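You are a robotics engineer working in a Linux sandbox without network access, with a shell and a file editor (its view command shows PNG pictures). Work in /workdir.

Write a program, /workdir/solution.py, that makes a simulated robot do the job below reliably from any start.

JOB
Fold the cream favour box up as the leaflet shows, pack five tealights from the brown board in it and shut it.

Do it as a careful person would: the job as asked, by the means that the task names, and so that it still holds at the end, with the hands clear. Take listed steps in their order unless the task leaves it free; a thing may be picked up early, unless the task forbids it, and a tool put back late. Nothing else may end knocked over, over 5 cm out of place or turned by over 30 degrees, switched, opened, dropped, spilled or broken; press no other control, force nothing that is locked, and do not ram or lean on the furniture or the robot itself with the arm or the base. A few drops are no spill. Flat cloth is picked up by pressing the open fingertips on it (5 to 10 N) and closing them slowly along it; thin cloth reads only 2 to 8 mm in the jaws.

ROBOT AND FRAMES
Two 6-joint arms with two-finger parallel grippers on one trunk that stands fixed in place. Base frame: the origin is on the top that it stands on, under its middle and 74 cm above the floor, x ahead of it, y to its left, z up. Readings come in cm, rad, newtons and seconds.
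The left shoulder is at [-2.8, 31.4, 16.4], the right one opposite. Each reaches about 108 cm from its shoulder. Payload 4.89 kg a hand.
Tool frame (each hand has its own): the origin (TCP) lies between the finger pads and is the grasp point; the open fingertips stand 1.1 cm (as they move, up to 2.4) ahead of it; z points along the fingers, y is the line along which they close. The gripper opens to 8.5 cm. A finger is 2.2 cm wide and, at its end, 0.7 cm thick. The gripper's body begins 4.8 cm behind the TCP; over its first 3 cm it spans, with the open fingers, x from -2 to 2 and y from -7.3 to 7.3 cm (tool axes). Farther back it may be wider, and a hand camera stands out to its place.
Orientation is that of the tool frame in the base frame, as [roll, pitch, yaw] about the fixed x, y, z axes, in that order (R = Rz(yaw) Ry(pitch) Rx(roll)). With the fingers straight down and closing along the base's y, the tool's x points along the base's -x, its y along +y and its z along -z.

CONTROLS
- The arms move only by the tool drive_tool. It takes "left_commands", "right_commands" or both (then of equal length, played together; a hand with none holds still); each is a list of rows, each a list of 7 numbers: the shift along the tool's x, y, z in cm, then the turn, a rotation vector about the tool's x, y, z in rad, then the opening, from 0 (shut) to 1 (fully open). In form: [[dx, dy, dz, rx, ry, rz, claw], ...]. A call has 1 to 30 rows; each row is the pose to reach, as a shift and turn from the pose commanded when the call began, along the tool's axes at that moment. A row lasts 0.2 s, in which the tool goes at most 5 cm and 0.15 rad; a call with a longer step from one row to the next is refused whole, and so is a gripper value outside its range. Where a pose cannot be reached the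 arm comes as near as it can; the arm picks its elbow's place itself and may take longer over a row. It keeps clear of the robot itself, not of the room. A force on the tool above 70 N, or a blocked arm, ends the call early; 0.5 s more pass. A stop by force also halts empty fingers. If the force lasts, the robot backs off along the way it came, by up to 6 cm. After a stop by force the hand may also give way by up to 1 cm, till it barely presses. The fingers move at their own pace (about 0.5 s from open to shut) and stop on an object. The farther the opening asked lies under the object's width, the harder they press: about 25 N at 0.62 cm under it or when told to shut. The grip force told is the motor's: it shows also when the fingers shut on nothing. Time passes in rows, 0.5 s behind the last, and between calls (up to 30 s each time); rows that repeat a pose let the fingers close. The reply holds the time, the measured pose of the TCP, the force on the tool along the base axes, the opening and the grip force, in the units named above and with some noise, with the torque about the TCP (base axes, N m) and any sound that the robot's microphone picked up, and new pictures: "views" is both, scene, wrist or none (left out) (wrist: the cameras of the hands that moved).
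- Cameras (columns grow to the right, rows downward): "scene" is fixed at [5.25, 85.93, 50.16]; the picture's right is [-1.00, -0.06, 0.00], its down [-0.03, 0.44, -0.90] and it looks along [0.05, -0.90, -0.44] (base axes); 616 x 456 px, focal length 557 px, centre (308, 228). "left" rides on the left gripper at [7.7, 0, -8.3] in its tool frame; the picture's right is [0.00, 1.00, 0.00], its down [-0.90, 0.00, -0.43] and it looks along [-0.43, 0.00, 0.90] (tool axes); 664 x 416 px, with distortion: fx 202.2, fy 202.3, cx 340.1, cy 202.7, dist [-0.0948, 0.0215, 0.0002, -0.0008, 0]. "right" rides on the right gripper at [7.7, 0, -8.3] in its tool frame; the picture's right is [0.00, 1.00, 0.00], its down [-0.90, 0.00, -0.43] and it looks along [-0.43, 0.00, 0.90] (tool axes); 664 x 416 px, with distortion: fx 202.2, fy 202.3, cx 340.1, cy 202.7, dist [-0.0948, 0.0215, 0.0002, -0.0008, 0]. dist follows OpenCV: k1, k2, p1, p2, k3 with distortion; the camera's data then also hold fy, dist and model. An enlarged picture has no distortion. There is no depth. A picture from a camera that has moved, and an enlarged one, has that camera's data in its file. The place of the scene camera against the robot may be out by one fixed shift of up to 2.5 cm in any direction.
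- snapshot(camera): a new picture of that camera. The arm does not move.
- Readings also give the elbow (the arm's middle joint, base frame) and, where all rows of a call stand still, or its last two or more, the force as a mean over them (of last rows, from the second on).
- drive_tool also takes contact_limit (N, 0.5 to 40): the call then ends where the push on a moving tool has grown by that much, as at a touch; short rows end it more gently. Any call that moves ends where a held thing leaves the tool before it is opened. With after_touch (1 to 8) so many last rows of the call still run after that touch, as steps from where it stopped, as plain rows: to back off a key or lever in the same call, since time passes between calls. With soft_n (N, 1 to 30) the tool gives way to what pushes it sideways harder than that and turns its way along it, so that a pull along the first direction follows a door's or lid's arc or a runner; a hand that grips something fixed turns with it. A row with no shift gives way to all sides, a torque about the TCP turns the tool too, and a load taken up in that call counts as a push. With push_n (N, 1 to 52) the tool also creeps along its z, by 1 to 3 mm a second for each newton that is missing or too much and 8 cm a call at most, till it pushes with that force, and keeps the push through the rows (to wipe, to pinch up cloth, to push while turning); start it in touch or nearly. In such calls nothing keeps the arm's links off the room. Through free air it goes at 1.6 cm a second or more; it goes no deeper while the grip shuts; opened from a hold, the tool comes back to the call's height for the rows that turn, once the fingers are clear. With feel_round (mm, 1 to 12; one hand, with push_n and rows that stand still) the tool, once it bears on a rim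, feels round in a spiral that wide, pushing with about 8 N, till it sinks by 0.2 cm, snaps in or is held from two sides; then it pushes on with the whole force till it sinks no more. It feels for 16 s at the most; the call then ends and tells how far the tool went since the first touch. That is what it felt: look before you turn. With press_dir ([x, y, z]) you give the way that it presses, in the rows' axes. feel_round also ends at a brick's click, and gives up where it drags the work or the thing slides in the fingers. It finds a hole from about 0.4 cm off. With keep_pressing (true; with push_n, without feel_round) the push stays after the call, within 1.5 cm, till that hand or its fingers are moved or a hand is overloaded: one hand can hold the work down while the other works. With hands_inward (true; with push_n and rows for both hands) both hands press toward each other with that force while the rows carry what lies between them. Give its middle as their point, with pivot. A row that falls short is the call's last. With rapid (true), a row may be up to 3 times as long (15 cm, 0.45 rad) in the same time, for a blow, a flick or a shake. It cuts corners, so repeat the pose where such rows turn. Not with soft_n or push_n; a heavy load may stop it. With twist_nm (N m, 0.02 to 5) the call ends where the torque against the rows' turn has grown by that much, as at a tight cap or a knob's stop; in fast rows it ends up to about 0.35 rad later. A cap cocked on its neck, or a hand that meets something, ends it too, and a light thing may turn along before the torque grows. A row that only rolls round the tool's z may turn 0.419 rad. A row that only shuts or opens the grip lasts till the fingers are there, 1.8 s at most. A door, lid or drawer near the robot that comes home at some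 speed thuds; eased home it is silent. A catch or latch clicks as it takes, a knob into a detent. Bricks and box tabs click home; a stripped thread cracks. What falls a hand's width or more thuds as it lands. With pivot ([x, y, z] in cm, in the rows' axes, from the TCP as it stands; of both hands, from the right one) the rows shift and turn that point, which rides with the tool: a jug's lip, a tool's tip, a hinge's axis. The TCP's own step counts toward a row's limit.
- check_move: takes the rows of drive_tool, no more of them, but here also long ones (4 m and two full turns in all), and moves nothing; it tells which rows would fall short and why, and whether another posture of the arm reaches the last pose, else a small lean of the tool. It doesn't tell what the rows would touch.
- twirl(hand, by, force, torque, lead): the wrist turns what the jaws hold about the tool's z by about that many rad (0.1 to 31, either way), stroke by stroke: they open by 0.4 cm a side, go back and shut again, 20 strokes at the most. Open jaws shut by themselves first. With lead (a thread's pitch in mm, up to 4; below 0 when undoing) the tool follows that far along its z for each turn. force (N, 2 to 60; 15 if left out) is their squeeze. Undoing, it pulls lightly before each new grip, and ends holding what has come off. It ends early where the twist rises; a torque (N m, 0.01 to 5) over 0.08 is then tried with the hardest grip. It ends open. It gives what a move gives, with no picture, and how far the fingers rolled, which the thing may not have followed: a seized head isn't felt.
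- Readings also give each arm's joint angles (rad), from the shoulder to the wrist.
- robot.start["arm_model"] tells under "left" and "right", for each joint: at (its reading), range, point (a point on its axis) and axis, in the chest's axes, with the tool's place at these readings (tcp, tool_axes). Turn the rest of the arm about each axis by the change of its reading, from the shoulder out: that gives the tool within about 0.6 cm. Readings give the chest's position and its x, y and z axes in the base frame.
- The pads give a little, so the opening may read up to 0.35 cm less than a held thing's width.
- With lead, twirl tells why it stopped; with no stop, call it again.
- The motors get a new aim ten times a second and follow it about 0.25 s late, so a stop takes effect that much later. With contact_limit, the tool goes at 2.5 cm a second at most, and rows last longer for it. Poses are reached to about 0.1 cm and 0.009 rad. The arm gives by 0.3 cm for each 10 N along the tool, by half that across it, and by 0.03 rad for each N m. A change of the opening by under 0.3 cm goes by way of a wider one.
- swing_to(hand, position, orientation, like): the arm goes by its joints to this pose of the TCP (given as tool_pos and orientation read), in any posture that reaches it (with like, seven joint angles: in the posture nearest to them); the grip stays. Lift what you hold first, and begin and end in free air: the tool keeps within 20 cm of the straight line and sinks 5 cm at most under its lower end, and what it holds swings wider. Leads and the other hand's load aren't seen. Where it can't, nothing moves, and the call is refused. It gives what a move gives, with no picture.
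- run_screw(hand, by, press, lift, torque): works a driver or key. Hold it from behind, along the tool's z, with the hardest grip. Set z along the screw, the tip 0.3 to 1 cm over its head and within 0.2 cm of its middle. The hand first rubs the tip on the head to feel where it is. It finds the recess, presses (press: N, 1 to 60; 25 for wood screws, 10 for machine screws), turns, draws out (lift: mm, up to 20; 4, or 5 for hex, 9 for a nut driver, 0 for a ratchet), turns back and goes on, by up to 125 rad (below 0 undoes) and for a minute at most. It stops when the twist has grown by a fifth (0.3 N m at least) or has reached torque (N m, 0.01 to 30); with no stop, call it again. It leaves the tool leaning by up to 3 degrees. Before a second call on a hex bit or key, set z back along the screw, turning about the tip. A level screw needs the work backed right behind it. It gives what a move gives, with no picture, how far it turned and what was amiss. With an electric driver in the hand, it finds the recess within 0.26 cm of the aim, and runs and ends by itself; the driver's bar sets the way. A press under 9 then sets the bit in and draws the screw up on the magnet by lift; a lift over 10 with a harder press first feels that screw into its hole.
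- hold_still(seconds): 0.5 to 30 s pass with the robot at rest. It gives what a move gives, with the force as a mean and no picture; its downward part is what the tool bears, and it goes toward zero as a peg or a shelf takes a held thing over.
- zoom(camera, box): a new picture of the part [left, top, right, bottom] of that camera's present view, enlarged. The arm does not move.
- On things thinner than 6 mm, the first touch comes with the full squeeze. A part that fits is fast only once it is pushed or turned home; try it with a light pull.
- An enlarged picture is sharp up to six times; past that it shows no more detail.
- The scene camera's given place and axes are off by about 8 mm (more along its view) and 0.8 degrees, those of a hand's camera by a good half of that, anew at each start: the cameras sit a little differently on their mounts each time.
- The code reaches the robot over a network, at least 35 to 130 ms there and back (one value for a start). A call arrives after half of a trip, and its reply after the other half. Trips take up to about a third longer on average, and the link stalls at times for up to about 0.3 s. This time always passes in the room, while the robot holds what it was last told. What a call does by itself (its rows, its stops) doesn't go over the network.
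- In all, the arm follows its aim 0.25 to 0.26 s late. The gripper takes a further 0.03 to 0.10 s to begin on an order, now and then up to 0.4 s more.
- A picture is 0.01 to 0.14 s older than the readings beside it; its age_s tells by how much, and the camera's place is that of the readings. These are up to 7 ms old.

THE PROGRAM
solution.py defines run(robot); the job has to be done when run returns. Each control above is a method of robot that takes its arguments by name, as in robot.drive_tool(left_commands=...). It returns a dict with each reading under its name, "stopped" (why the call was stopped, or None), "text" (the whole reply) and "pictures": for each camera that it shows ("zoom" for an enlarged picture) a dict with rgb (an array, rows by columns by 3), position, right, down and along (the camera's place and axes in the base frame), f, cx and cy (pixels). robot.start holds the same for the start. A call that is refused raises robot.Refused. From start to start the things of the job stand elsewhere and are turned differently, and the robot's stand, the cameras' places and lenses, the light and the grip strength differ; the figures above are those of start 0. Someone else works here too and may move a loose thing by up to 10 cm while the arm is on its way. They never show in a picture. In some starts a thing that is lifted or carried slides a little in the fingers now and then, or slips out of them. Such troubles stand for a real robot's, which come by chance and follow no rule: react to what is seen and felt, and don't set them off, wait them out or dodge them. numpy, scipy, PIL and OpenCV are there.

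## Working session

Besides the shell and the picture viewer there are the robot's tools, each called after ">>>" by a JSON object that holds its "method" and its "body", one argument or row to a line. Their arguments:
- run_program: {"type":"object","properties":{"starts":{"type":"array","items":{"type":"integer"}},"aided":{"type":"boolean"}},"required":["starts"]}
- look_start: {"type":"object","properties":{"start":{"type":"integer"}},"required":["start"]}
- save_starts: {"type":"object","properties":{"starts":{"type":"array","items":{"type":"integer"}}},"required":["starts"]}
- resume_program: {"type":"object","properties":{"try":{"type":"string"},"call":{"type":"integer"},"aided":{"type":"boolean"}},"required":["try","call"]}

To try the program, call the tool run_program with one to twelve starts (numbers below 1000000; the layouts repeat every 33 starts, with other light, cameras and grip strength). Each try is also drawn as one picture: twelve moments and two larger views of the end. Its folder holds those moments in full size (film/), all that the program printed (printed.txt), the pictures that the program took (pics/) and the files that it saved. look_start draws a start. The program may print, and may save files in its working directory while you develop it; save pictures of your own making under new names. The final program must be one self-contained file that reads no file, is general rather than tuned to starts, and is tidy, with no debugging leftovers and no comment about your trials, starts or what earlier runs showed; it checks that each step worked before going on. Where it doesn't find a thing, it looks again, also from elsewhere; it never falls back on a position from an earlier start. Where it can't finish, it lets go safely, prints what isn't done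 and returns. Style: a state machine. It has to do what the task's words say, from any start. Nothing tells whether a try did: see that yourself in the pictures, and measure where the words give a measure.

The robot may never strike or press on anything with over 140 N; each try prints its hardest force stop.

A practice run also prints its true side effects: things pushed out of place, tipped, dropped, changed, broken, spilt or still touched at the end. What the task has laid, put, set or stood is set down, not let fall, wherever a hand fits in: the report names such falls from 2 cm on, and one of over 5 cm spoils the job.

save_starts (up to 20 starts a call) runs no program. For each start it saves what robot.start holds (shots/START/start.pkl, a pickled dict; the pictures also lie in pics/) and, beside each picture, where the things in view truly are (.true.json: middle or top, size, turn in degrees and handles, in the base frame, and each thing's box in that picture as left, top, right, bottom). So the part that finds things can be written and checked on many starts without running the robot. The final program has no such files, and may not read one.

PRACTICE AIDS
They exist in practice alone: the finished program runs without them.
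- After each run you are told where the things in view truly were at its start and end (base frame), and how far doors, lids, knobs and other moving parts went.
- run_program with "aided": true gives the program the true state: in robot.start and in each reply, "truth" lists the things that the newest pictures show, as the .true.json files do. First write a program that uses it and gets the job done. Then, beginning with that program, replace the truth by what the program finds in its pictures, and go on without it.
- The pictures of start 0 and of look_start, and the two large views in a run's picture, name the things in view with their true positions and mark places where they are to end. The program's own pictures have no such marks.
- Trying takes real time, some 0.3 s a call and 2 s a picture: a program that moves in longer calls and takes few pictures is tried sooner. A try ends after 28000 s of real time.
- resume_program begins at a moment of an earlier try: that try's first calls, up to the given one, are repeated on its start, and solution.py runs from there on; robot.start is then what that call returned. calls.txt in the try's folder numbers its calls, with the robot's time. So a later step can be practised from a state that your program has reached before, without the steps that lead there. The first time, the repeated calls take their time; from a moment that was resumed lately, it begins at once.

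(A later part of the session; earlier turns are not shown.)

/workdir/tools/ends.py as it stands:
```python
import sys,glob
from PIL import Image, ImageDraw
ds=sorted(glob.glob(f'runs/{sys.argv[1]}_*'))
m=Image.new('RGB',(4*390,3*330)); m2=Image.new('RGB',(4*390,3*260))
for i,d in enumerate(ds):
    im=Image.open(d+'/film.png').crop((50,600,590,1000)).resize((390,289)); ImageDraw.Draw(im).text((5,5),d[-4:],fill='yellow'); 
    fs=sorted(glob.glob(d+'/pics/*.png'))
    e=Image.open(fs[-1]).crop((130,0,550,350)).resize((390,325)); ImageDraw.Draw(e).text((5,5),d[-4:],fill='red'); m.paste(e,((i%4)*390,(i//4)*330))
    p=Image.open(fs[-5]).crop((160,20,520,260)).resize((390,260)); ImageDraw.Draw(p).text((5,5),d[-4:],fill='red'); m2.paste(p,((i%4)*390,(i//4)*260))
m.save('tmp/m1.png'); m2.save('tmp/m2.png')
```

>>> {"method": "run_program", "body": {
  "starts": [2049,2050,2051,2052,2053,2054,2055,2056,2057,2058,2073,2076]
}}

```text
start 2049: the program ran to its end; ended at 1054 s after 487 calls; force stops 0; side effects: none; picture: runs/088_start2049/film.png
truly, at the start (base frame, cm): cream favour box middle [11.7, 27.3, 0.2], turned -168.0 degrees; tealight middle [17.8, -11.9, 1.9], turned -9.0 degrees; cream favour box inside top [11.7, 27.2, 0.3], turned -168.0 degrees; tealight middle [10.9, -26.4, 1.9], turned -60.0 degrees; tealight middle [25.9, -15.8, 1.9], turned 8.0 degrees; tealight middle [18.4, -21.1, 1.9], turned -26.0 degrees; box leaflet middle [46.7, 14.0, 13.3], turned -90.0 degrees; cream favour box left lid wing middle [25.4, 11.4, 0.2], turned to 0.0 degrees (shut 90.0, open 0.0); cream favour box left back ear middle [24.6, 20.6, 0.2], turned to 0.0 degrees (shut 90.0, open 0.0); cream favour box lid flap middle [17.1, 1.4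, 0.2], turned to 0.0 degrees (shut 90.0, open 0.0); cream favour box lid middle [15.4, 9.6, 0.2], turned to -0.0 degrees (shut 90.0, open 0.0)
truly, at the end (base frame, cm): cream favour box lid middle [25.1, 5.9, 5.4], turned to 92.5 degrees (shut 90.0, open 0.0); cream favour box wall top middle [25.1, -1.1, 5.5], turned to 89.5 degrees (shut 90.0, open 0.0); cream favour box left lid wing middle [17.1, 5.6, 3.5], turned to 95.1 degrees (shut 90.0, open 0.0); cream favour box back wall middle [25.1, 12.0, 2.8], turned to 87.6 degrees (shut 90.0, open 0.0); cream favour box left side middle [16.5, 5.2, 2.8], turned to 89.9 degrees (shut 90.0, open 0.0); cream favour box lid flap middle [25.1, -0.3, 3.2], turned to 87.3 degrees (shut 90.0, open 0.0); cream favour box inner wall middle [25.1, -0.8, 2.8], turned to 89.7 degrees (shut 90.0, open 0.0); cream favour box front wall middle [25.1, -1.5, 2.8], turned to 89.5 degrees (shut 90.0, open 0.0); cream favour box right lid wing middle [33.0, 5.6, 3.5], turned to 98.1 degrees (shut 90.0, open 0.0); cream favour box right side middle [33.8, 5.2, 2.8], turned to 90.2 degrees (shut 90.0, open 0.0); box leaflet middle [46.7, 14.0, 13.3], turned -90.0 degrees; brown board middle [18.4, -21.1, 0.5], turned -26.0 degrees
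truly, parts that move: cream favour box left lid wing turns from 90 (shut) to 0 (open) degrees: 0 at the start, 0 to 160.7 on the way, 95.1 at the end; cream favour box left back ear turns from 90 (shut) to 0 (open) degrees: 0 at the start, -62.7 to 149.7 on the way, 89.5 at the end; cream favour box lid flap turns from 90 (shut) to 0 (open) degrees: 0 at the start, 0 to 132.3 on the way, 87.3 at the end; cream favour box lid turns from 90 (shut) to 0 (open) degrees: -0 at the start, -0.1 to 92.7 on the way, 92.5 at the end; cream favour box back wall turns from 90 (shut) to 0 (open) degrees: -0 at the start, -0.6 to 90.5 on the way, 87.6 at the end; cream favour box left side turns from 90 (shut) to 0 (open) degrees: -0 at the start, -0 to 156 on the way, 89.9 at the end; cream favour box right back ear turns from 90 (shut) to 0 (open) degrees: 0 at the start, -58.8 to 149.2 on the way, 88.1 at the end; cream favour box right side turns from 90 (shut) to 0 (open) degrees: -0 at the start, -0 to 154.8 on the way, 90.2 at the end
pack: a tealight has moved
The box is folded, packed and shut.

start 2050: the program ran to its end; ended at 1161 s after 538 calls; force stops 1, the hardest at 86 N; side effects: none; picture: runs/088_start2050/film.png
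truly, at the start (base frame, cm): cream favour box middle [8.2, 21.5, 0.2], turned -172.0 degrees; tealight middle [15.1, -31.0, 1.9], turned -175.0 degrees; cream favour box inside top [8.3, 21.3, 0.3], turned -172.0 degrees; tealight middle [9.7, -13.5, 1.9], turned 151.0 degrees; tealight middle [6.3, -29.1, 1.9], turned -158.0 degrees; tealight middle [12.4, -22.2, 1.9], turned 168.0 degrees; tealight middle [18.5, -15.4, 1.9], turned 134.0 degrees; box leaflet middle [43.1, 7.0, 13.3], turned -104.0 degrees; cream favour box left lid wing middle [20.9, 4.7, 0.2], turned to 0.0 degrees (shut 90.0, open 0.0); cream favour box left back ear middle [20.7, 13.9, 0.2], turned to 0.0 degrees (shut 90.0, open 0.0); brown board middle [12.4, -22.2, 0.5], turned 168.0 degrees
truly, at the end (base frame, cm): cream favour box middle [21.8, 6.3, 0.2], turned 60.0 degrees; cream favour box wall top middle [27.3, 3.1, 5.5], turned to 81.9 degrees (shut 90.0, open 0.0); cream favour box left front ear middle [24.4, -1.9, 2.8], turned to 89.6 degrees (shut 90.0, open 0.0); cream favour box front wall middle [27.6, 2.9, 2.8], turned to 89.5 degrees (shut 90.0, open 0.0); cream favour box inner wall middle [27.0, 3.3, 2.9], turned to 97.3 degrees (shut 90.0, open 0.0); cream favour box lid flap middle [26.6, 3.5, 3.2], turned to 87.0 degrees (shut 90.0, open 0.0); cream favour box lid middle [21.2, 6.6, 5.4], turned to 92.7 degrees (shut 90.0, open 0.0); cream favour box left lid wing middle [17.4, -0.5, 3.4], turned to 95.2 degrees (shut 90.0, open 0.0); cream favour box left side middle [17.5, -1.2, 2.8], turned to 89.7 degrees (shut 90.0, open 0.0); box leaflet middle [43.1, 7.0, 13.3], turned -104.0 degrees; cream favour box right side middle [26.2, 13.8, 2.8], turned to 89.6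 degrees (shut 90.0, open 0.0); cream favour box back wall middle [16.0, 9.7, 2.8], turned to 87.7 degrees (shut 90.0, open 0.0); brown board middle [12.4, -22.2, 0.5], turned 168.0 degrees
truly, parts that move: cream favour box left lid wing turns from 90 (shut) to 0 (open) degrees: 0 at the start, 0 to 159.9 on the way, 95.2 at the end; cream favour box left back ear turns from 90 (shut) to 0 (open) degrees: 0 at the start, -53.6 to 149 on the way, 87.8 at the end; cream favour box back wall turns from 90 (shut) to 0 (open) degrees: -0 at the start, -0.8 to 90.5 on the way, 87.7 at the end; cream favour box right back ear turns from 90 (shut) to 0 (open) degrees: 0 at the start, -54.1 to 149.3 on the way, 88 at the end; cream favour box right side turns from 90 (shut) to 0 (open) degrees: -0 at the start, -0 to 153.4 on the way, 89.6 at the end; cream favour box lid turns from 90 (shut) to 0 (open) degrees: -0 at the start, -0.1 to 93.3 on the way, 92.7 at the end; cream favour box left side turns from 90 (shut) to 0 (open) degrees: -0 at the start, -0 to 153.8 on the way, 89.7 at the end; cream favour box front wall turns from 90 (shut) to 0 (open) degrees: -0 at the start, -0.1 to 90.5 on the way, 89.5 at the end
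fold_front: stopped in row 3 (left hand): the force on the tool passed its limit at 86 N (the readings are from after the stop); the commanded pose is now the measured one
The box is folded, packed and shut.

start 2051: the program ran to its end; ended at 1025 s after 462 calls; force stops 0; side effects: none; picture: runs/088_start2051/film.png
truly, at the start (base frame, cm): cream favour box middle [18.2, 28.0, 0.2], turned 15.0 degrees; tealight middle [27.3, -18.4, 1.9], turned -137.0 degrees; cream favour box inside top [18.2, 28.1, 0.3], turned 15.0 degrees; tealight middle [19.7, -13.2, 1.9], turned -154.0 degrees; tealight middle [20.2, -4.1, 1.9], turned 172.0 degrees; tealight middle [12.1, -8.1, 1.9], turned -171.0 degrees; tealight middle [19.2, -22.4, 1.9], turned -120.0 degrees; box leaflet middle [47.9, 0.7, 13.3], turned -86.0 degrees; cream favour box right front ear middle [31.5, 21.9, 0.2], turned to -0.0 degrees (shut 90.0, open 0.0); cream favour box right side middle [29.2, 30.8, 0.2], turned to -0.0 degrees (shut 90.0, open 0.0); cream favour box inner wall middle [22.1, 13.2, 0.2], turned to 0.0 degrees (shut 90.0, open 0.0); cream favour box wall top middle [21.3, 16.0, 0.2], turned to -0.0 degrees (shut 90.0, open 0.0); cream favour box front wall middle [20.6, 18.9, 0.2], turned to -0.0 degrees (shut 90.0, open 0.0); cream favour box right back ear middle [26.8, 39.8, 0.2], turned to 0.0 degrees (shut 90.0, open 0.0); brown board middle [19.7, -13.2, 0.5], turned -154.0 degrees
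truly, at the end (base frame, cm): cream favour box lid middle [23.0, 19.5, 5.4], turned to 92.8 degrees (shut 90.0, open 0.0); cream favour box wall top middle [18.5, 14.1, 5.5], turned to 81.9 degrees (shut 90.0, open 0.0); cream favour box back wall middle [26.8, 24.2, 2.8], turned to 87.7 degrees (shut 90.0, open 0.0); cream favour box right side middle [29.2, 13.5, 2.8], turned to 89.9 degrees (shut 90.0, open 0.0); cream favour box lid flap middle [19.0, 14.7, 3.1], turned to 86.9 degrees (shut 90.0, open 0.0); cream favour box inner wall middle [18.7, 14.4, 2.9], turned to 97.3 degrees (shut 90.0, open 0.0); cream favour box front wall middle [18.3, 13.8, 2.8], turned to 89.5 degrees (shut 90.0, open 0.0); cream favour box left lid wing middle [16.6, 24.4, 3.4], turned to 95.7 degrees (shut 90.0, open 0.0); cream favour box left side middle [15.9, 24.5, 2.8], turned to 90.7 degrees (shut 90.0, open 0.0); box leaflet middle [47.9, 0.6, 13.3], turned -86.0 degrees; brown board middle [19.7, -13.2, 0.5], turned -154.0 degrees
truly, parts that move: cream favour box right front ear turns from 90 (shut) to 0 (open) degrees: -0 at the start, -56.9 to 150 on the way, 89.6 at the end; cream favour box right side turns from 90 (shut) to 0 (open) degrees: -0 at the start, -0 to 154.3 on the way, 89.9 at the end; cream favour box inner wall turns from 90 (shut) to 0 (open) degrees: 0 at the start, 0 to 109.1 on the way, 97.3 at the end; cream favour box wall top turns from 90 (shut) to 0 (open) degrees: -0 at the start, -0 to 98.1 on the way, 81.9 at the end; cream favour box front wall turns from 90 (shut) to 0 (open) degrees: -0 at the start, -0.2 to 90.5 on the way, 89.5 at the end; cream favour box right back ear turns from 90 (shut) to 0 (open) degrees: 0 at the start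, -56.9 to 149.6 on the way, 89.5 at the end; cream favour box back wall turns from 90 (shut) to 0 (open) degrees: -0 at the start, -0.2 to 90.5 on the way, 87.7 at the end; cream favour box left side turns from 90 (shut) to 0 (open) degrees: -0 at the start, -0 to 154.4 on the way, 90.7 at the end
The box is folded, packed and shut.

start 2052: the program ran to its end; ended at 1030 s after 475 calls; force stops 0; side effects: none; picture: runs/088_start2052/film.png
truly, at the start (base frame, cm): cream favour box middle [8.2, 20.1, 0.2], turned -144.0 degrees; tealight middle [29.3, -18.4, 1.9], turned -88.0 degrees; cream favour box inside top [8.3, 20.0, 0.3], turned -144.0 degrees; tealight middle [20.4, -20.7, 1.9], turned -105.0 degrees; tealight middle [27.0, -27.1, 1.9], turned -71.0 degrees; box leaflet middle [43.5, 14.6, 13.3], turned -88.0 degrees; cream favour box lid flap middle [23.6, -1.4, 0.2], turned to 0.0 degrees (shut 90.0, open 0.0); cream favour box left lid wing middle [27.2, 11.0, 0.2], turned to 0.0 degrees (shut 90.0, open 0.0); cream favour box lid middle [18.8, 5.4, 0.2], turned to -0.0 degrees (shut 90.0, open 0.0); brown board middle [20.4, -20.7, 0.5], turned -105.0 degrees; cream favour box left back ear middle [22.8, 19.1, 0.2], turned to 0.0 degrees (shut 90.0, open 0.0)
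truly, at the end (base frame, cm): cream favour box middle [21.9, 3.3, 0.2], turned 13.0 degrees; cream favour box wall top middle [23.4, -2.9, 5.5], turned to 80.5 degrees (shut 90.0, open 0.0); cream favour box front wall middle [23.5, -3.2, 2.8], turned to 89.5 degrees (shut 90.0, open 0.0); cream favour box inner wall middle [23.3, -2.5, 3.0], turned to 98.7 degrees (shut 90.0, open 0.0); cream favour box lid flap middle [23.2, -2.1, 2.9], turned to 86.0 degrees (shut 90.0, open 0.0); cream favour box lid middle [21.8, 4.0, 5.3], turned to 93.9 degrees (shut 90.0, open 0.0); cream favour box right lid wing middle [29.7, 5.6, 3.3], turned to 94.3 degrees (shut 90.0, open 0.0); cream favour box right side middle [30.4, 5.3, 2.8], turned to 90.0 degrees (shut 90.0, open 0.0); brown board middle [20.4, -20.7, 0.5], turned -105.0 degrees; cream favour box left lid wing middle [14.0, 1.9, 3.3], turned to 95.3 degrees (shut 90.0, open 0.0); cream favour box left side middle [13.5, 1.3, 2.8], turned to 89.8 degrees (shut 90.0, open 0.0); cream favour box back wall middle [20.4, 9.9, 2.8], turned to 87.7 degrees (shut 90.0, open 0.0); box leaflet middle [43.5, 14.6, 13.3], turned -88.0 degrees
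truly, parts that move: cream favour box lid flap turns from 90 (shut) to 0 (open) degrees: 0 at the start, 0 to 130.8 on the way, 86 at the end; cream favour box left lid wing turns from 90 (shut) to 0 (open) degrees: 0 at the start, 0 to 160.1 on the way, 95.3 at the end; cream favour box lid turns from 90 (shut) to 0 (open) degrees: -0 at the start, -0.4 to 93.9 on the way, 93.9 at the end; cream favour box left back ear turns from 90 (shut) to 0 (open) degrees: 0 at the start, -52.7 to 149 on the way, 87.6 at the end; cream favour box back wall turns from 90 (shut) to 0 (open) degrees: -0 at the start, -0.7 to 90.5 on the way, 87.7 at the end; cream favour box right back ear turns from 90 (shut) to 0 (open) degrees: 0 at the start, -56.1 to 149.5 on the way, 89.5 at the end; cream favour box right side turns from 90 (shut) to 0 (open) degrees: -0 at the start, -0 to 154 on the way, 90 at the end; cream favour box left side turns from 90 (shut) to 0 (open) degrees: -0 at the start, -0 to 153 on the way, 89.8 at the end
The box is folded, packed and shut.

start 2053: the program ran to its end; ended at 1045 s after 480 calls; force stops 0; side effects: none; picture: runs/088_start2053/film.png
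truly, at the start (base frame, cm): cream favour box middle [11.5, 26.2, 0.2], turned -160.0 degrees; tealight middle [28.3, -8.3, 1.9], turned -76.0 degrees; cream favour box inside top [11.6, 26.1, 0.3], turned -160.0 degrees; tealight middle [11.8, -16.3, 1.9], turned -110.0 degrees; tealight middle [20.0, -12.3, 1.9], turned -93.0 degrees; tealight middle [12.3, -7.3, 1.9], turned -127.0 degrees; tealight middle [27.8, -17.3, 1.9], turned -59.0 degrees; box leaflet middle [48.8, 12.1, 13.3], turned -85.0 degrees; cream favour box left back ear middle [25.4, 21.5, 0.2], turned to 0.0 degrees (shut 90.0, open 0.0); cream favour box left lid wing middle [27.5, 12.5, 0.2], turned to 0.0 degrees (shut 90.0, open 0.0); brown board middle [20.0, -12.3, 0.5], turned -93.0 degrees; cream favour box left side middle [22.2, 30.1, 0.2], turned to -0.0 degrees (shut 90.0, open 0.0)
truly, at the end (base frame, cm): cream favour box middle [23.9, 8.8, 0.2], turned 52.0 degrees; cream favour box wall top middle [28.9, 4.9, 5.5], turned to 81.2 degrees (shut 90.0, open 0.0); cream favour box front wall middle [29.1, 4.7, 2.8], turned to 89.5 degrees (shut 90.0, open 0.0); cream favour box inner wall middle [28.6, 5.1, 2.9], turned to 97.9 degrees (shut 90.0, open 0.0); cream favour box lid flap middle [28.2, 5.4, 3.2], turned to 87.2 degrees (shut 90.0, open 0.0); cream favour box lid middle [23.3, 9.3, 5.4], turned to 92.6 degrees (shut 90.0, open 0.0); cream favour box left lid wing middle [18.6, 2.8, 3.5], turned to 96.8 degrees (shut 90.0, open 0.0); cream favour box left side middle [18.5, 2.0, 2.8], turned to 89.8 degrees (shut 90.0, open 0.0); cream favour box right side middle [29.2, 15.6, 2.8], turned to 90.0 degrees (shut 90.0, open 0.0); box leaflet middle [48.8, 12.1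, 13.3], turned -85.0 degrees; brown board middle [20.0, -12.3, 0.5], turned -93.0 degrees; cream favour box back wall middle [18.5, 13.0, 2.8], turned to 87.7 degrees (shut 90.0, open 0.0)
truly, parts that move: cream favour box left back ear turns from 90 (shut) to 0 (open) degrees: 0 at the start, -46.5 to 150.3 on the way, 87.6 at the end; cream favour box left lid wing turns from 90 (shut) to 0 (open) degrees: 0 at the start, 0 to 162.8 on the way, 96.8 at the end; cream favour box left side turns from 90 (shut) to 0 (open) degrees: -0 at the start, -0 to 151.4 on the way, 89.8 at the end; cream favour box back wall turns from 90 (shut) to 0 (open) degrees: -0 at the start, -0.8 to 90.5 on the way, 87.7 at the end; cream favour box lid turns from 90 (shut) to 0 (open) degrees: -0 at the start, -0.6 to 92.9 on the way, 92.6 at the end; cream favour box right back ear turns from 90 (shut) to 0 (open) degrees: 0 at the start, -58.2 to 148.6 on the way, 87.7 at the end; cream favour box right side turns from 90 (shut) to 0 (open) degrees: -0 at the start, -0 to 154.6 on the way, 90 at the end; cream favour box right lid wing turns from 90 (shut) to 0 (open) degrees: 0 at the start, 0 to 165.8 on the way, 98.9 at the end
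The box is folded, packed and shut.

start 2054: the program ran to its end; ended at 1074 s after 494 calls; force stops 1, the hardest at 70 N; side effects: none; picture: runs/088_start2054/film.png
truly, at the start (base frame, cm): cream favour box middle [9.5, 24.8, 0.2], turned -178.0 degrees; tealight middle [12.3, -27.8, 1.9], turned -33.0 degrees; cream favour box inside top [9.5, 24.7, 0.3], turned -178.0 degrees; tealight middle [16.7, -19.7, 1.9], turned 1.0 degrees; tealight middle [12.1, -11.8, 1.9], turned 18.0 degrees; tealight middle [21.3, -27.6, 1.9], turned -16.0 degrees; tealight middle [21.1, -11.6, 1.9], turned 35.0 degrees; box leaflet middle [41.9, 22.4, 13.3], turned -86.0 degrees; cream favour box left lid wing middle [20.4, 6.8, 0.2], turned to 0.0 degrees (shut 90.0, open 0.0); cream favour box left back ear middle [21.1, 16.1, 0.2], turned to 0.0 degrees (shut 90.0, open 0.0); brown board middle [16.7, -19.7, 0.5], turned 1.0 degrees; cream favour box lid flap middle [10.5, -1.6, 0.2], turned to 0.0 degrees (shut 90.0, open 0.0); cream favour box lid middle [10.2, 6.7, 0.2], turned to -0.0 degrees (shut 90.0, open 0.0)
truly, at the end (base frame, cm): cream favour box middle [20.8, 8.0, 0.2], turned 67.0 degrees; cream favour box wall top middle [26.6, 5.5, 5.5], turned to 82.0 degrees (shut 90.0, open 0.0); cream favour box front wall middle [26.9, 5.4, 2.8], turned to 89.5 degrees (shut 90.0, open 0.0); cream favour box inner wall middle [26.3, 5.6, 2.9], turned to 97.2 degrees (shut 90.0, open 0.0); cream favour box lid middle [20.1, 8.3, 5.4], turned to 93.1 degrees (shut 90.0, open 0.0); cream favour box left lid wing middle [17.2, 0.8, 3.4], turned to 96.0 degrees (shut 90.0, open 0.0); cream favour box left side middle [17.4,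 0.0, 2.8], turned to 89.8 degrees (shut 90.0, open 0.0); cream favour box right side middle [24.2, 16.0, 2.8], turned to 89.6 degrees (shut 90.0, open 0.0); cream favour box left back ear middle [12.7, 5.2, 2.8], turned to 89.5 degrees (shut 90.0, open 0.0); cream favour box back wall middle [14.6, 10.7, 2.8], turned to 87.7 degrees (shut 90.0, open 0.0); box leaflet middle [41.9, 22.4, 13.3], turned -86.0 degrees; brown board middle [16.7, -19.7, 0.5], turned 1.0 degrees
truly, parts that move: cream favour box left lid wing turns from 90 (shut) to 0 (open) degrees: 0 at the start, 0 to 161.5 on the way, 96 at the end; cream favour box left back ear turns from 90 (shut) to 0 (open) degrees: 0 at the start, -46.2 to 149.5 on the way, 89.5 at the end; cream favour box lid flap turns from 90 (shut) to 0 (open) degrees: 0 at the start, 0 to 128.7 on the way, 86.7 at the end; cream favour box lid turns from 90 (shut) to 0 (open) degrees: -0 at the start, -0.7 to 93.4 on the way, 93.1 at the end; cream favour box back wall turns from 90 (shut) to 0 (open) degrees: -0 at the start, -0.7 to 90.5 on the way, 87.7 at the end; cream favour box right back ear turns from 90 (shut) to 0 (open) degrees: 0 at the start, -66.4 to 150.4 on the way, 89.3 at the end; cream favour box left side turns from 90 (shut) to 0 (open) degrees: -0 at the start, -0 to 151.3 on the way, 89.8 at the end; cream favour box right side turns from 90 (shut) to 0 (open) degrees: -0 at the start, -0 to 157.2 on the way, 89.6 at the end
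shut_lid: stopped in row 3 (right hand): the force on the tool passed its limit at 70 N (the readings are from after the stop); the commanded pose is now the measured one
The box is folded, packed and shut.

start 2055: the program ran to its end; ended at 1082 s after 482 calls; force stops 0; side effects: none; picture: runs/088_start2055/film.png
truly, at the start (base frame, cm): cream favour box middle [6.8, 22.3, 0.2], turned 156.0 degrees; tealight middle [11.8, -22.0, 1.9], turned -176.0 degrees; cream favour box inside top [6.7, 22.2, 0.3], turned 156.0 degrees; tealight middle [6.8, -14.3, 1.9], turned 167.0 degrees; tealight middle [15.8, -13.7, 1.9], turned 150.0 degrees; tealight middle [16.8, -29.7, 1.9], turned -159.0 degrees; tealight middle [7.8, -30.3, 1.9], turned -142.0 degrees; box leaflet middle [41.9, 6.5, 13.3], turned -79.0 degrees; cream favour box left back ear middle [13.3, 9.3, 0.2], turned to 0.0 degrees (shut 90.0, open 0.0); cream favour box left side middle [17.1, 17.7, 0.2], turned to -0.0 degrees (shut 90.0, open 0.0); cream favour box left lid wing middle [8.6, 1.3, 0.2], turned to 0.0 degrees (shut 90.0, open 0.0); cream favour box left front ear middle [20.9, 26.2, 0.2], turned to -0.0 degrees (shut 90.0, open 0.0); brown board middle [11.8, -22.0, 0.5], turned -176.0 degrees
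truly, at the end (base frame, cm): cream favour box middle [19.3, 4.9, 0.2], turned 45.0 degrees; cream favour box wall top middle [23.8, 0.4, 5.4], turned to 93.8 degrees (shut 90.0, open 0.0); cream favour box front wall middle [24.1, 0.2, 2.8], turned to 89.5 degrees (shut 90.0, open 0.0); cream favour box lid flap middle [23.2, 1.0, 3.2], turned to 87.3 degrees (shut 90.0, open 0.0); cream favour box inner wall middle [23.6, 0.7, 2.8], turned to 85.4 degrees (shut 90.0, open 0.0); cream favour box lid middle [18.8, 5.4, 5.4], turned to 92.5 degrees (shut 90.0, open 0.0); cream favour box left lid wing middle [13.4, -0.4, 3.5], turned to 98.2 degrees (shut 90.0, open 0.0); box leaflet middle [41.9, 6.5, 13.3], turned -79.0 degrees; cream favour box left side middle [13.2, -1.2, 2.8], turned to 89.9 degrees (shut 90.0, open 0.0); cream favour box right side middle [25.5, 11.0, 2.8], turned to 89.8 degrees (shut 90.0, open 0.0); cream favour box back wall middle [14.6, 9.7, 2.8], turned to 87.7 degrees (shut 90.0, open 0.0); brown board middle [11.8, -22.0, 0.5], turned -176.0 degrees
truly, parts that move: cream favour box left back ear turns from 90 (shut) to 0 (open) degrees: 0 at the start, -50.6 to 149.7 on the way, 87.8 at the end; cream favour box left side turns from 90 (shut) to 0 (open) degrees: -0 at the start, -0 to 152.5 on the way, 89.9 at the end; cream favour box left lid wing turns from 90 (shut) to 0 (open) degrees: 0 at the start, 0 to 164.6 on the way, 98.2 at the end; cream favour box left front ear turns from 90 (shut) to 0 (open) degrees: -0 at the start, -50.6 to 149.4 on the way, 89.6 at the end; cream favour box back wall turns from 90 (shut) to 0 (open) degrees: -0 at the start, -0.7 to 90.5 on the way, 87.7 at the end; cream favour box lid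 turns from 90 (shut) to 0 (open) degrees: 0 at the start, -0.6 to 93 on the way, 92.5 at the end; cream favour box right back ear turns from 90 (shut) to 0 (open) degrees: 0 at the start, -63.6 to 150.4 on the way, 88 at the end; cream favour box right side turns from 90 (shut) to 0 (open) degrees: -0 at the start, -0 to 156.3 on the way, 89.8 at the end
The box is folded, packed and shut.

start 2056: the program ran to its end; ended at 1077 s after 502 calls; force stops 0; side effects: none; picture: runs/088_start2056/film.png
truly, at the start (base frame, cm): cream favour box middle [8.7, 18.5, 0.2], turned 156.0 degrees; tealight middle [5.4, -23.2, 1.9], turned -117.0 degrees; cream favour box inside top [8.6, 18.4, 0.3], turned 156.0 degrees; tealight middle [14.0, -20.1, 1.9], turned -100.0 degrees; tealight middle [22.7, -17.0, 1.9], turned -83.0 degrees; tealight middle [21.2, -25.9, 1.9], turned -66.0 degrees; tealight middle [6.9, -14.4, 1.9], turned -134.0 degrees; box leaflet middle [42.3, 15.3, 13.3], turned -97.0 degrees; cream favour box left side middle [19.0, 13.9, 0.2], turned to -0.0 degrees (shut 90.0, open 0.0); cream favour box left front ear middle [22.8, 22.3, 0.2], turned to -0.0 degrees (shut 90.0, open 0.0); cream favour box left back ear middle [15.2, 5.4, 0.2], turned to 0.0 degrees (shut 90.0, open 0.0)
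truly, at the end (base frame, cm): cream favour box lid middle [20.4, 5.7, 5.4], turned to 92.7 degrees (shut 90.0, open 0.0); cream favour box wall top middle [20.0, -1.3, 5.5], turned to 89.5 degrees (shut 90.0, open 0.0); cream favour box left lid wing middle [12.5, 5.9, 3.5], turned to 98.2 degrees (shut 90.0, open 0.0); cream favour box back wall middle [20.7, 11.8, 2.8], turned to 87.7 degrees (shut 90.0, open 0.0); cream favour box left side middle [11.7, 5.5, 2.8], turned to 89.8 degrees (shut 90.0, open 0.0); cream favour box lid flap middle [20.0, -0.5, 3.2], turned to 87.0 degrees (shut 90.0, open 0.0); cream favour box inner wall middle [20.0, -0.9, 2.8], turned to 89.8 degrees (shut 90.0, open 0.0); cream favour box front wall middle [19.9, -1.7, 2.8], turned to 89.5 degrees (shut 90.0, open 0.0); cream favour box right lid wing middle [28.3, 5.0, 3.5], turned to 96.1 degrees (shut 90.0, open 0.0); cream favour box right side middle [29.0, 4.5, 2.8], turned to 90.0 degrees (shut 90.0, open 0.0); box leaflet middle [42.3, 15.3, 13.3], turned -97.0 degrees; brown board middle [14.0, -20.1, 0.5], turned -100.0 degrees
truly, parts that move: cream favour box left side turns from 90 (shut) to 0 (open) degrees: -0 at the start, -0 to 157.7 on the way, 89.8 at the end; cream favour box left front ear turns from 90 (shut) to 0 (open) degrees: -0 at the start, -68.1 to 150.4 on the way, 89.6 at the end; cream favour box left back ear turns from 90 (shut) to 0 (open) degrees: 0 at the start, -68 to 147.2 on the way, 89.5 at the end; cream favour box back wall turns from 90 (shut) to 0 (open) degrees: -0 at the start, -0.8 to 90.5 on the way, 87.7 at the end; cream favour box lid turns from 90 (shut) to 0 (open) degrees: -0 at the start, -0.3 to 92.9 on the way, 92.7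 at the end; cream favour box right back ear turns from 90 (shut) to 0 (open) degrees: 0 at the start, -54.1 to 149 on the way, 87.7 at the end; cream favour box right side turns from 90 (shut) to 0 (open) degrees: -0 at the start, -0 to 153.4 on the way, 90 at the end; cream favour box left lid wing turns from 90 (shut) to 0 (open) degrees: 0 at the start, 0 to 164.8 on the way, 98.2 at the end
fold_lid_flap: the edge is not where it was seen
The box is folded, packed and shut.

start 2057: the program ran to its end; ended at 1002 s after 465 calls; force stops 0; side effects: none; picture: runs/088_start2057/film.png
truly, at the start (base frame, cm): cream favour box middle [13.4, 22.5, 0.2], turned 3.0 degrees; tealight middle [6.8, -24.2, 1.9], turned -127.0 degrees; cream favour box inside top [13.4, 22.6, 0.3], turned 3.0 degrees; tealight middle [9.9, -15.7, 1.9], turned -144.0 degrees; tealight middle [21.9, -29.6, 1.9], turned -76.0 degrees; tealight middle [24.9, -21.1, 1.9], turned -93.0 degrees; tealight middle [15.9, -22.6, 1.9], turned -110.0 degrees; box leaflet middle [47.9, 2.0, 13.3], turned -90.0 degrees; cream favour box right front ear middle [25.2, 13.9, 0.2], turned to -0.0 degrees (shut 90.0, open 0.0); large taped parcel middle [-5.0, -88.0, 9.0], turned -2.0 degrees
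truly, at the end (base frame, cm): cream favour box middle [24.0, -6.2, 0.2], turned -9.0 degrees; cream favour box inside top [24.0, -6.0, 0.3], turned -9.0 degrees; cream favour box wall top middle [23.0, -12.5, 5.4], turned to 94.1 degrees (shut 90.0, open 0.0); cream favour box front wall middle [22.9, -12.8, 2.8], turned to 89.5 degrees (shut 90.0, open 0.0); cream favour box inner wall middle [23.0, -12.1, 2.8], turned to 85.1 degrees (shut 90.0, open 0.0); cream favour box lid flap middle [23.1, -11.6, 3.1], turned to 86.8 degrees (shut 90.0, open 0.0); brown board middle [15.9, -22.6, 0.5], turned -110.0 degrees; cream favour box lid middle [24.1, -5.5, 5.4], turned to 92.9 degrees (shut 90.0, open 0.0); cream favour box right side middle [32.5, -7.5, 2.8], turned to 90.1 degrees (shut 90.0, open 0.0); cream favour box left lid wing middle [16.1, -4.5, 3.4], turned to 95.9 degrees (shut 90.0, open 0.0); cream favour box left side middle [15.4, -4.9, 2.8], turned to 89.8 degrees (shut 90.0, open 0.0); cream favour box back wall middle [25.0, 0.5, 2.8], turned to 87.7 degrees (shut 90.0, open 0.0); box leaflet middle [47.9, 2.0, 13.3], turned -90.0 degrees
truly, parts that move: cream favour box right front ear turns from 90 (shut) to 0 (open) degrees: -0 at the start, -45.4 to 148.7 on the way, 89.6 at the end; cream favour box back wall turns from 90 (shut) to 0 (open) degrees: -0 at the start, -0.2 to 90.5 on the way, 87.7 at the end; cream favour box right side turns from 90 (shut) to 0 (open) degrees: -0 at the start, -0 to 151 on the way, 90.1 at the end; cream favour box front wall turns from 90 (shut) to 0 (open) degrees: -0 at the start, -0.1 to 91 on the way, 89.5 at the end; cream favour box left side turns from 90 (shut) to 0 (open) degrees: -0 at the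 start, -0 to 149.6 on the way, 89.8 at the end; cream favour box right back ear turns from 90 (shut) to 0 (open) degrees: 0 at the start, -45.4 to 146.4 on the way, 86.9 at the end; cream favour box wall top turns from 90 (shut) to 0 (open) degrees: -0 at the start, -0 to 98 on the way, 94.1 at the end; cream favour box left back ear turns from 90 (shut) to 0 (open) degrees: 0 at the start, -36.8 to 149 on the way, 87.5 at the end
pack: a tealight has moved
The box is folded, packed and shut.

start 2058: the program ran to its end; ended at 1040 s after 486 calls; force stops 0; side effects: none; picture: runs/088_start2058/film.png
truly, at the start (base frame, cm): cream favour box middle [9.2, 20.9, 0.2], turned 158.0 degrees; tealight middle [12.5, -21.9, 1.9], turned -109.0 degrees; cream favour box inside top [9.2, 20.8, 0.3], turned 158.0 degrees; tealight middle [30.3, -26.5, 1.9], turned -41.0 degrees; tealight middle [28.0, -17.8, 1.9], turned -58.0 degrees; tealight middle [21.4, -24.2, 1.9], turned -75.0 degrees; tealight middle [14.8, -30.6, 1.9], turned -92.0 degrees; box leaflet middle [42.7, 15.6, 13.3], turned -99.0 degrees; cream favour box left back ear middle [16.2, 8.1, 0.2], turned to 0.0 degrees (shut 90.0, open 0.0); brown board middle [21.4, -24.2, 0.5], turned -75.0 degrees; cream favour box left lid wing middle [11.6, 0.0, 0.2], turned to 0.0 degrees (shut 90.0, open 0.0); cream favour box left side middle [19.7, 16.6, 0.2], turned to -0.0 degrees (shut 90.0, open 0.0); cream favour box left front ear middle [23.2, 25.2, 0.2], turned to -0.0 degrees (shut 90.0, open 0.0); cream favour box back wall middle [5.7, 12.3, 0.2], turned to -0.0 degrees (shut 90.0, open 0.0)
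truly, at the end (base frame, cm): cream favour box middle [20.8, 11.9, 0.2], turned 176.0 degrees; cream favour box inside top [20.8, 11.8, 0.3], turned 176.0 degrees; tealight middle [25.3, 9.0, 1.3], turned 39.0 degrees; tealight middle [19.5, 9.4, 1.3], turned 52.0 degrees; tealight middle [16.2, 12.1, 1.3], turned -158.0 degrees; cream favour box wall top middle [21.3, 18.3, 5.5], turned to 85.5 degrees (shut 90.0, open 0.0); cream favour box front wall middle [21.3, 18.6, 2.8], turned to 89.5 degrees (shut 90.0, open 0.0); cream favour box inner wall middle [21.2, 17.9, 2.9], turned to 93.7 degrees (shut 90.0, open 0.0); cream favour box lid flap middle [21.2, 17.4, 2.7], turned to 85.1 degrees (shut 90.0, open 0.0); cream favour box lid middle [20.8, 11.2, 5.2], turned to 94.7 degrees (shut 90.0, open 0.0); cream favour box left lid wing middle [28.7, 10.9, 3.2], turned to 97.1 degrees (shut 90.0, open 0.0); cream favour box left side middle [29.5, 11.3, 2.8], turned to 89.8 degrees (shut 90.0, open 0.0); box leaflet middle [42.7, 15.6, 13.3], turned -99.0 degrees; cream favour box right lid wing middle [12.9, 12.0, 3.2], turned to 97.8 degrees (shut 90.0, open 0.0); cream favour box right side middle [12.2, 12.5, 2.8], turned to 90.1 degrees (shut 90.0, open 0.0); cream favour box left back ear middle [26.1, 5.2, 2.8], turned to 89.5 degrees (shut 90.0, open 0.0)
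truly, parts that move: cream favour box left back ear turns from 90 (shut) to 0 (open) degrees: 0 at the start, -58.5 to 148.8 on the way, 89.5 at the end; cream favour box left lid wing turns from 90 (shut) to 0 (open) degrees: 0 at the start, -0.1 to 162.8 on the way, 97.1 at the end; cream favour box left side turns from 90 (shut) to 0 (open) degrees: -0 at the start, -0 to 154.8 on the way, 89.8 at the end; cream favour box left front ear turns from 90 (shut) to 0 (open) degrees: -0 at the start, -58.6 to 146.9 on the way, 89.6 at the end; cream favour box back wall turns from 90 (shut) to 0 (open) degrees: -0 at the start, -0.7 to 90.5 on the way, 87.8 at the end; cream favour box lid turns from 90 (shut) to 0 (open) degrees: -0 at the start, -0 to 94.9 on the way, 94.7 at the end; cream favour box right back ear turns from 90 (shut) to 0 (open) degrees: 0 at the start, -64.3 to 150.1 on the way, 87.9 at the end; cream favour box right side turns from 90 (shut) to 0 (open) degrees: -0 at the start, -0 to 156.5 on the way, 90.1 at the end
The box is folded, packed and shut.

start 2073: the program ran to its end; ended at 1175 s after 532 calls; force stops 0; side effects: none; picture: runs/088_start2073/film.png
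truly, at the start (base frame, cm): cream favour box middle [8.3, 22.3, 0.2], turned 160.0 degrees; tealight middle [27.9, -23.8, 1.9], turned -62.0 degrees; cream favour box inside top [8.2, 22.1, 0.3], turned 160.0 degrees; tealight middle [20.4, -18.5, 1.9], turned -96.0 degrees; tealight middle [28.9, -14.9, 1.9], turned -79.0 degrees; tealight middle [13.0, -13.1, 1.9], turned -130.0 degrees; tealight middle [12.0, -22.1, 1.9], turned -113.0 degrees; box leaflet middle [42.4, 20.6, 13.3], turned -96.0 degrees; brown board middle [20.4, -18.5, 0.5], turned -96.0 degrees
truly, at the end (base frame, cm): cream favour box middle [20.4, 6.3, 0.2], turned 170.0 degrees; tealight middle [25.6, 7.6, 1.3], turned 82.0 degrees; tealight middle [24.7, 3.1, 1.3], turned -1.0 degrees; tealight middle [18.8, 3.7, 1.3], turned 64.0 degrees; tealight middle [15.8, 7.0, 1.3], turned -123.0 degrees; cream favour box wall top middle [21.5, 12.5, 5.5], turned to 90.8 degrees (shut 90.0, open 0.0); cream favour box front wall middle [21.5, 12.9, 2.8], turned to 89.5 degrees (shut 90.0, open 0.0); cream favour box inner wall middle [21.4, 12.2, 2.8], turned to 88.4 degrees (shut 90.0, open 0.0); cream favour box lid flap middle [21.3, 11.7, 2.9], turned to 86.1 degrees (shut 90.0, open 0.0); cream favour box lid middle [20.2, 5.6, 5.3], turned to 93.7 degrees (shut 90.0, open 0.0); cream favour box left lid wing middle [28.3, 4.4, 3.3], turned to 91.9 degrees (shut 90.0, open 0.0); cream favour box left side middle [28.9, 4.8, 2.8], turned to 89.9 degrees (shut 90.0, open 0.0); box leaflet middle [42.4, 20.6, 13.3], turned -96.0 degrees; cream favour box right lid wing middle [12.4, 7.2, 3.3], turned to 96.7 degrees (shut 90.0, open 0.0); cream favour box right side middle [11.8, 7.8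, 2.8], turned to 89.8 degrees (shut 90.0, open 0.0); cream favour box left back ear middle [24.9, -1.0, 2.8], turned to 89.5 degrees (shut 90.0, open 0.0)
truly, parts that move: cream favour box back wall turns from 90 (shut) to 0 (open) degrees: -0 at the start, -0.8 to 90.5 on the way, 87.7 at the end; cream favour box left back ear turns from 90 (shut) to 0 (open) degrees: 0 at the start, -50.3 to 149.5 on the way, 89.5 at the end; cream favour box left side turns from 90 (shut) to 0 (open) degrees: -0 at the start, -0 to 152.4 on the way, 89.9 at the end; cream favour box lid turns from 90 (shut) to 0 (open) degrees: -0 at the start, -0.4 to 93.7 on the way, 93.7 at the end; cream favour box right back ear turns from 90 (shut) to 0 (open) degrees: 0 at the start, -68.1 to 148.4 on the way, 87.7 at the end; cream favour box right side turns from 90 (shut) to 0 (open) degrees: -0 at the start, -0 to 157.7 on the way, 89.8 at the end; cream favour box front wall turns from 90 (shut) to 0 (open) degrees: -0 at the start, -0.1 to 91.2 on the way, 89.5 at the end; cream favour box left lid wing turns from 90 (shut) to 0 (open) degrees: 0 at the start, 0 to 160.8 on the way, 91.9 at the end
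The box is folded, packed and shut.

start 2076: the program ran to its end; ended at 1258 s after 575 calls; force stops 0; side effects: none; picture: runs/088_start2076/film.png
truly, at the start (base frame, cm): cream favour box middle [9.4, 27.0, 0.2], turned -7.0 degrees; tealight middle [21.8, -31.2, 1.9], turned -69.0 degrees; cream favour box inside top [9.4, 27.2, 0.3], turned -7.0 degrees; tealight middle [6.3, -27.6, 1.9], turned -120.0 degrees; tealight middle [15.1, -25.0, 1.9], turned -103.0 degrees; tealight middle [8.3, -18.9, 1.9], turned -137.0 degrees; tealight middle [23.9, -22.4, 1.9], turned -86.0 degrees; box leaflet middle [37.7, 10.3, 13.3], turned -97.0 degrees
truly, at the end (base frame, cm): cream favour box middle [15.1, 7.9, 0.2], turned -20.0 degrees; cream favour box wall top middle [12.9, 1.9, 5.4], turned to 93.0 degrees (shut 90.0, open 0.0); cream favour box front wall middle [12.8, 1.6, 2.8], turned to 89.5 degrees (shut 90.0, open 0.0); cream favour box inner wall middle [13.1, 2.3, 2.8], turned to 86.3 degrees (shut 90.0, open 0.0); cream favour box lid flap middle [13.2, 2.7, 3.2], turned to 87.0 degrees (shut 90.0, open 0.0); cream favour box lid middle [15.4, 8.5, 5.4], turned to 92.7 degrees (shut 90.0, open 0.0); cream favour box right lid wing middle [22.7, 5.5, 3.5], turned to 97.4 degrees (shut 90.0, open 0.0); cream favour box right side middle [23.3, 4.9, 2.8], turned to 89.7 degrees (shut 90.0, open 0.0); cream favour box left side middle [7.0, 10.9, 2.8], turned to 89.9 degrees (shut 90.0, open 0.0); cream favour box back wall middle [17.5, 14.2, 2.8], turned to 87.7 degrees (shut 90.0, open 0.0); brown board middle [15.1, -25.0, 0.5], turned -103.0 degrees; box leaflet middle [37.7, 10.3, 13.3], turned -97.0 degrees
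truly, parts that move: cream favour box front wall turns from 90 (shut) to 0 (open) degrees: -0 at the start, -0.2 to 90.6 on the way, 89.5 at the end; cream favour box back wall turns from 90 (shut) to 0 (open) degrees: -0 at the start, -0.5 to 90.5 on the way, 87.7 at the end; cream favour box right side turns from 90 (shut) to 0 (open) degrees: -0 at the start, -0 to 156.5 on the way, 89.7 at the end; cream favour box wall top turns from 90 (shut) to 0 (open) degrees: -0 at the start, -0 to 98.1 on the way, 93 at the end; cream favour box left side turns from 90 (shut) to 0 (open) degrees: -0 at the start, -0 to 155.1 on the way, 89.9 at the end; cream favour box right front ear turns from 90 (shut) to 0 (open) degrees: -0 at the start, -64.2 to 147.3 on the way, 89.6 at the end; cream favour box right back ear turns from 90 (shut) to 0 (open) degrees: 0 at the start, -64.1 to 149.9 on the way, 88.1 at the end; cream favour box inner wall turns from 90 (shut) to 0 (open) degrees: 0 at the start, 0 to 109.1 on the way, 86.3 at the end
The box is folded, packed and shut.
```

```bash
cd /workdir; cmp solution.py tmp/final_088.py && cmp solution.py runs/088_start2049/solution.py && echo same; python3 tools/ends.py 088; grep -nE "open\(|pickle|truth|DEV|imwrite|\.save\(" solution.py; head -22 solution.py; grep -il "fell\|fall\|drop\|slip" runs/088_*/printed.txt; cat runs/088_*/printed.txt | cut -c1-90 | sort | uniq -c
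```

```text
same
"""Fold the favour box as its leaflet shows, pack five tealights in it and shut it.

Lengths are in cm and angles in degrees, except joint angles. For every fold one hand presses the
card down while the other bends a panel well past its final angle, since creases spring back.
"""
import re
from collections import Counter, namedtuple
from functools import reduce
from itertools import product

import cv2
import numpy as np
from scipy import ndimage, optimize
from scipy.spatial.transform import Rotation

X, Y, Z = np.eye(3)
FAR = -50 * Z[None]  # a point in nobody's way, so that no set of obstacles is empty
Pose = namedtuple('Pose', 'p R w')  # TCP position, tool axes, opening


class Trouble(Exception):
    """A step cannot go on as planned."""
     12 The box is folded, packed and shut.
      1 fold_front: stopped in row 3 (left hand): the force on the tool passed its limit at 86 N (
      1 fold_lid_flap: the edge is not where it was seen
      2 pack: a tealight has moved
      1 shut_lid: stopped in row 3 (right hand): the force on the tool passed its limit at 70 N (t
```

View /workdir/tmp/m1.png

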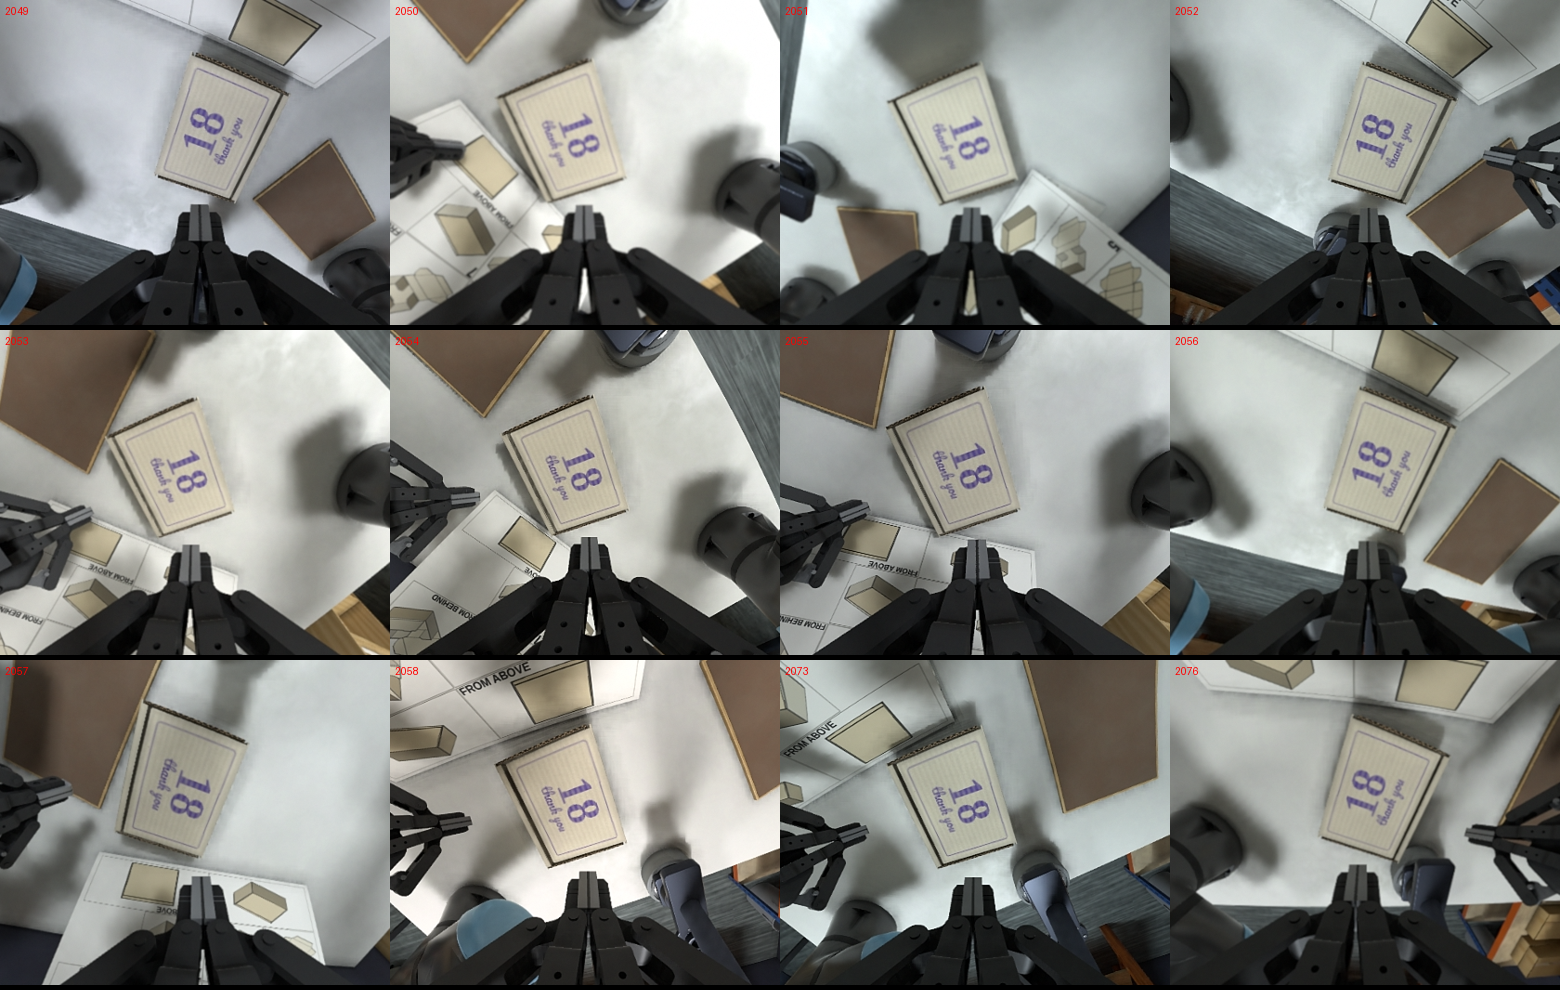

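View /workdir/tmp/m2.png

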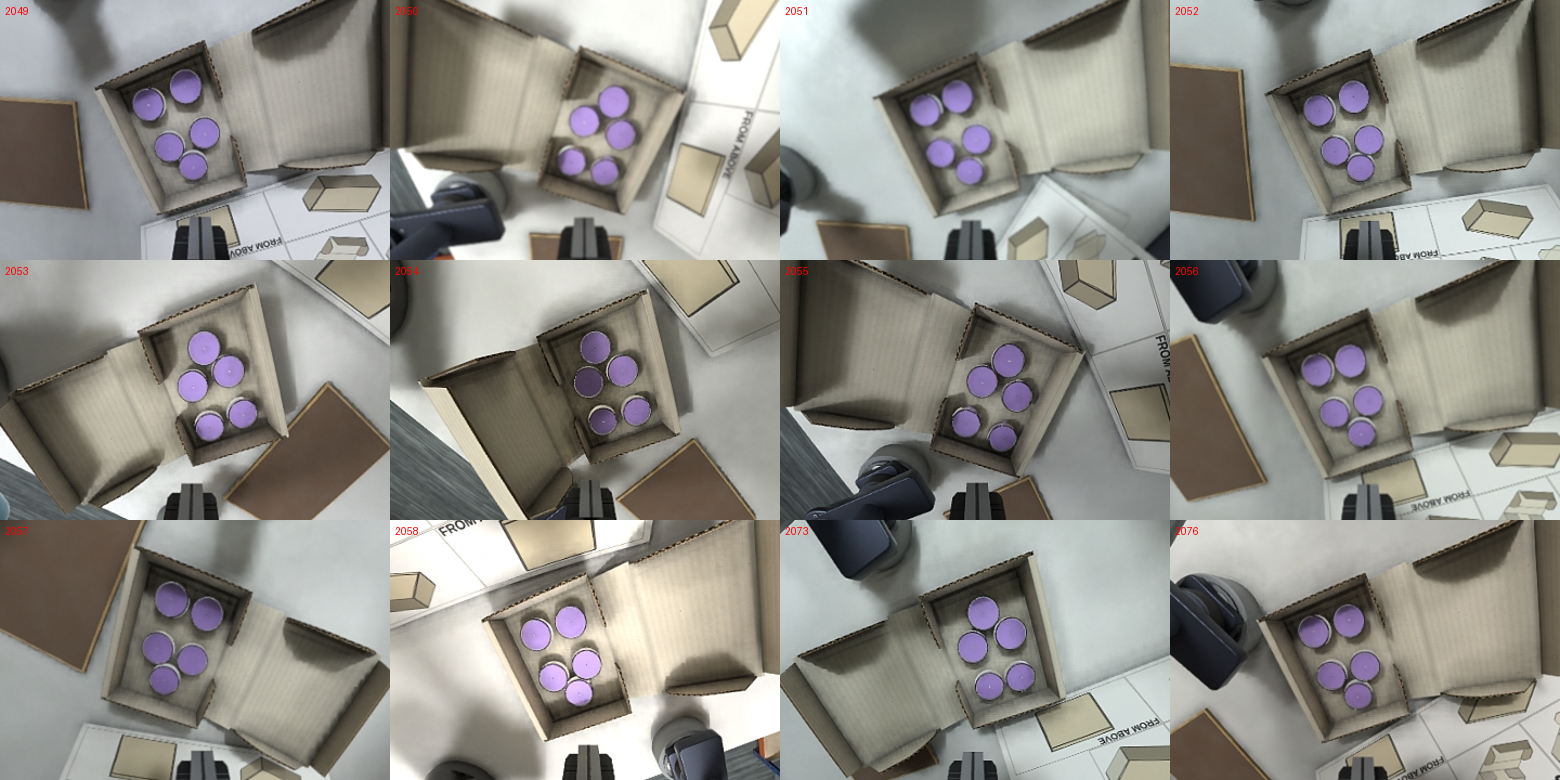

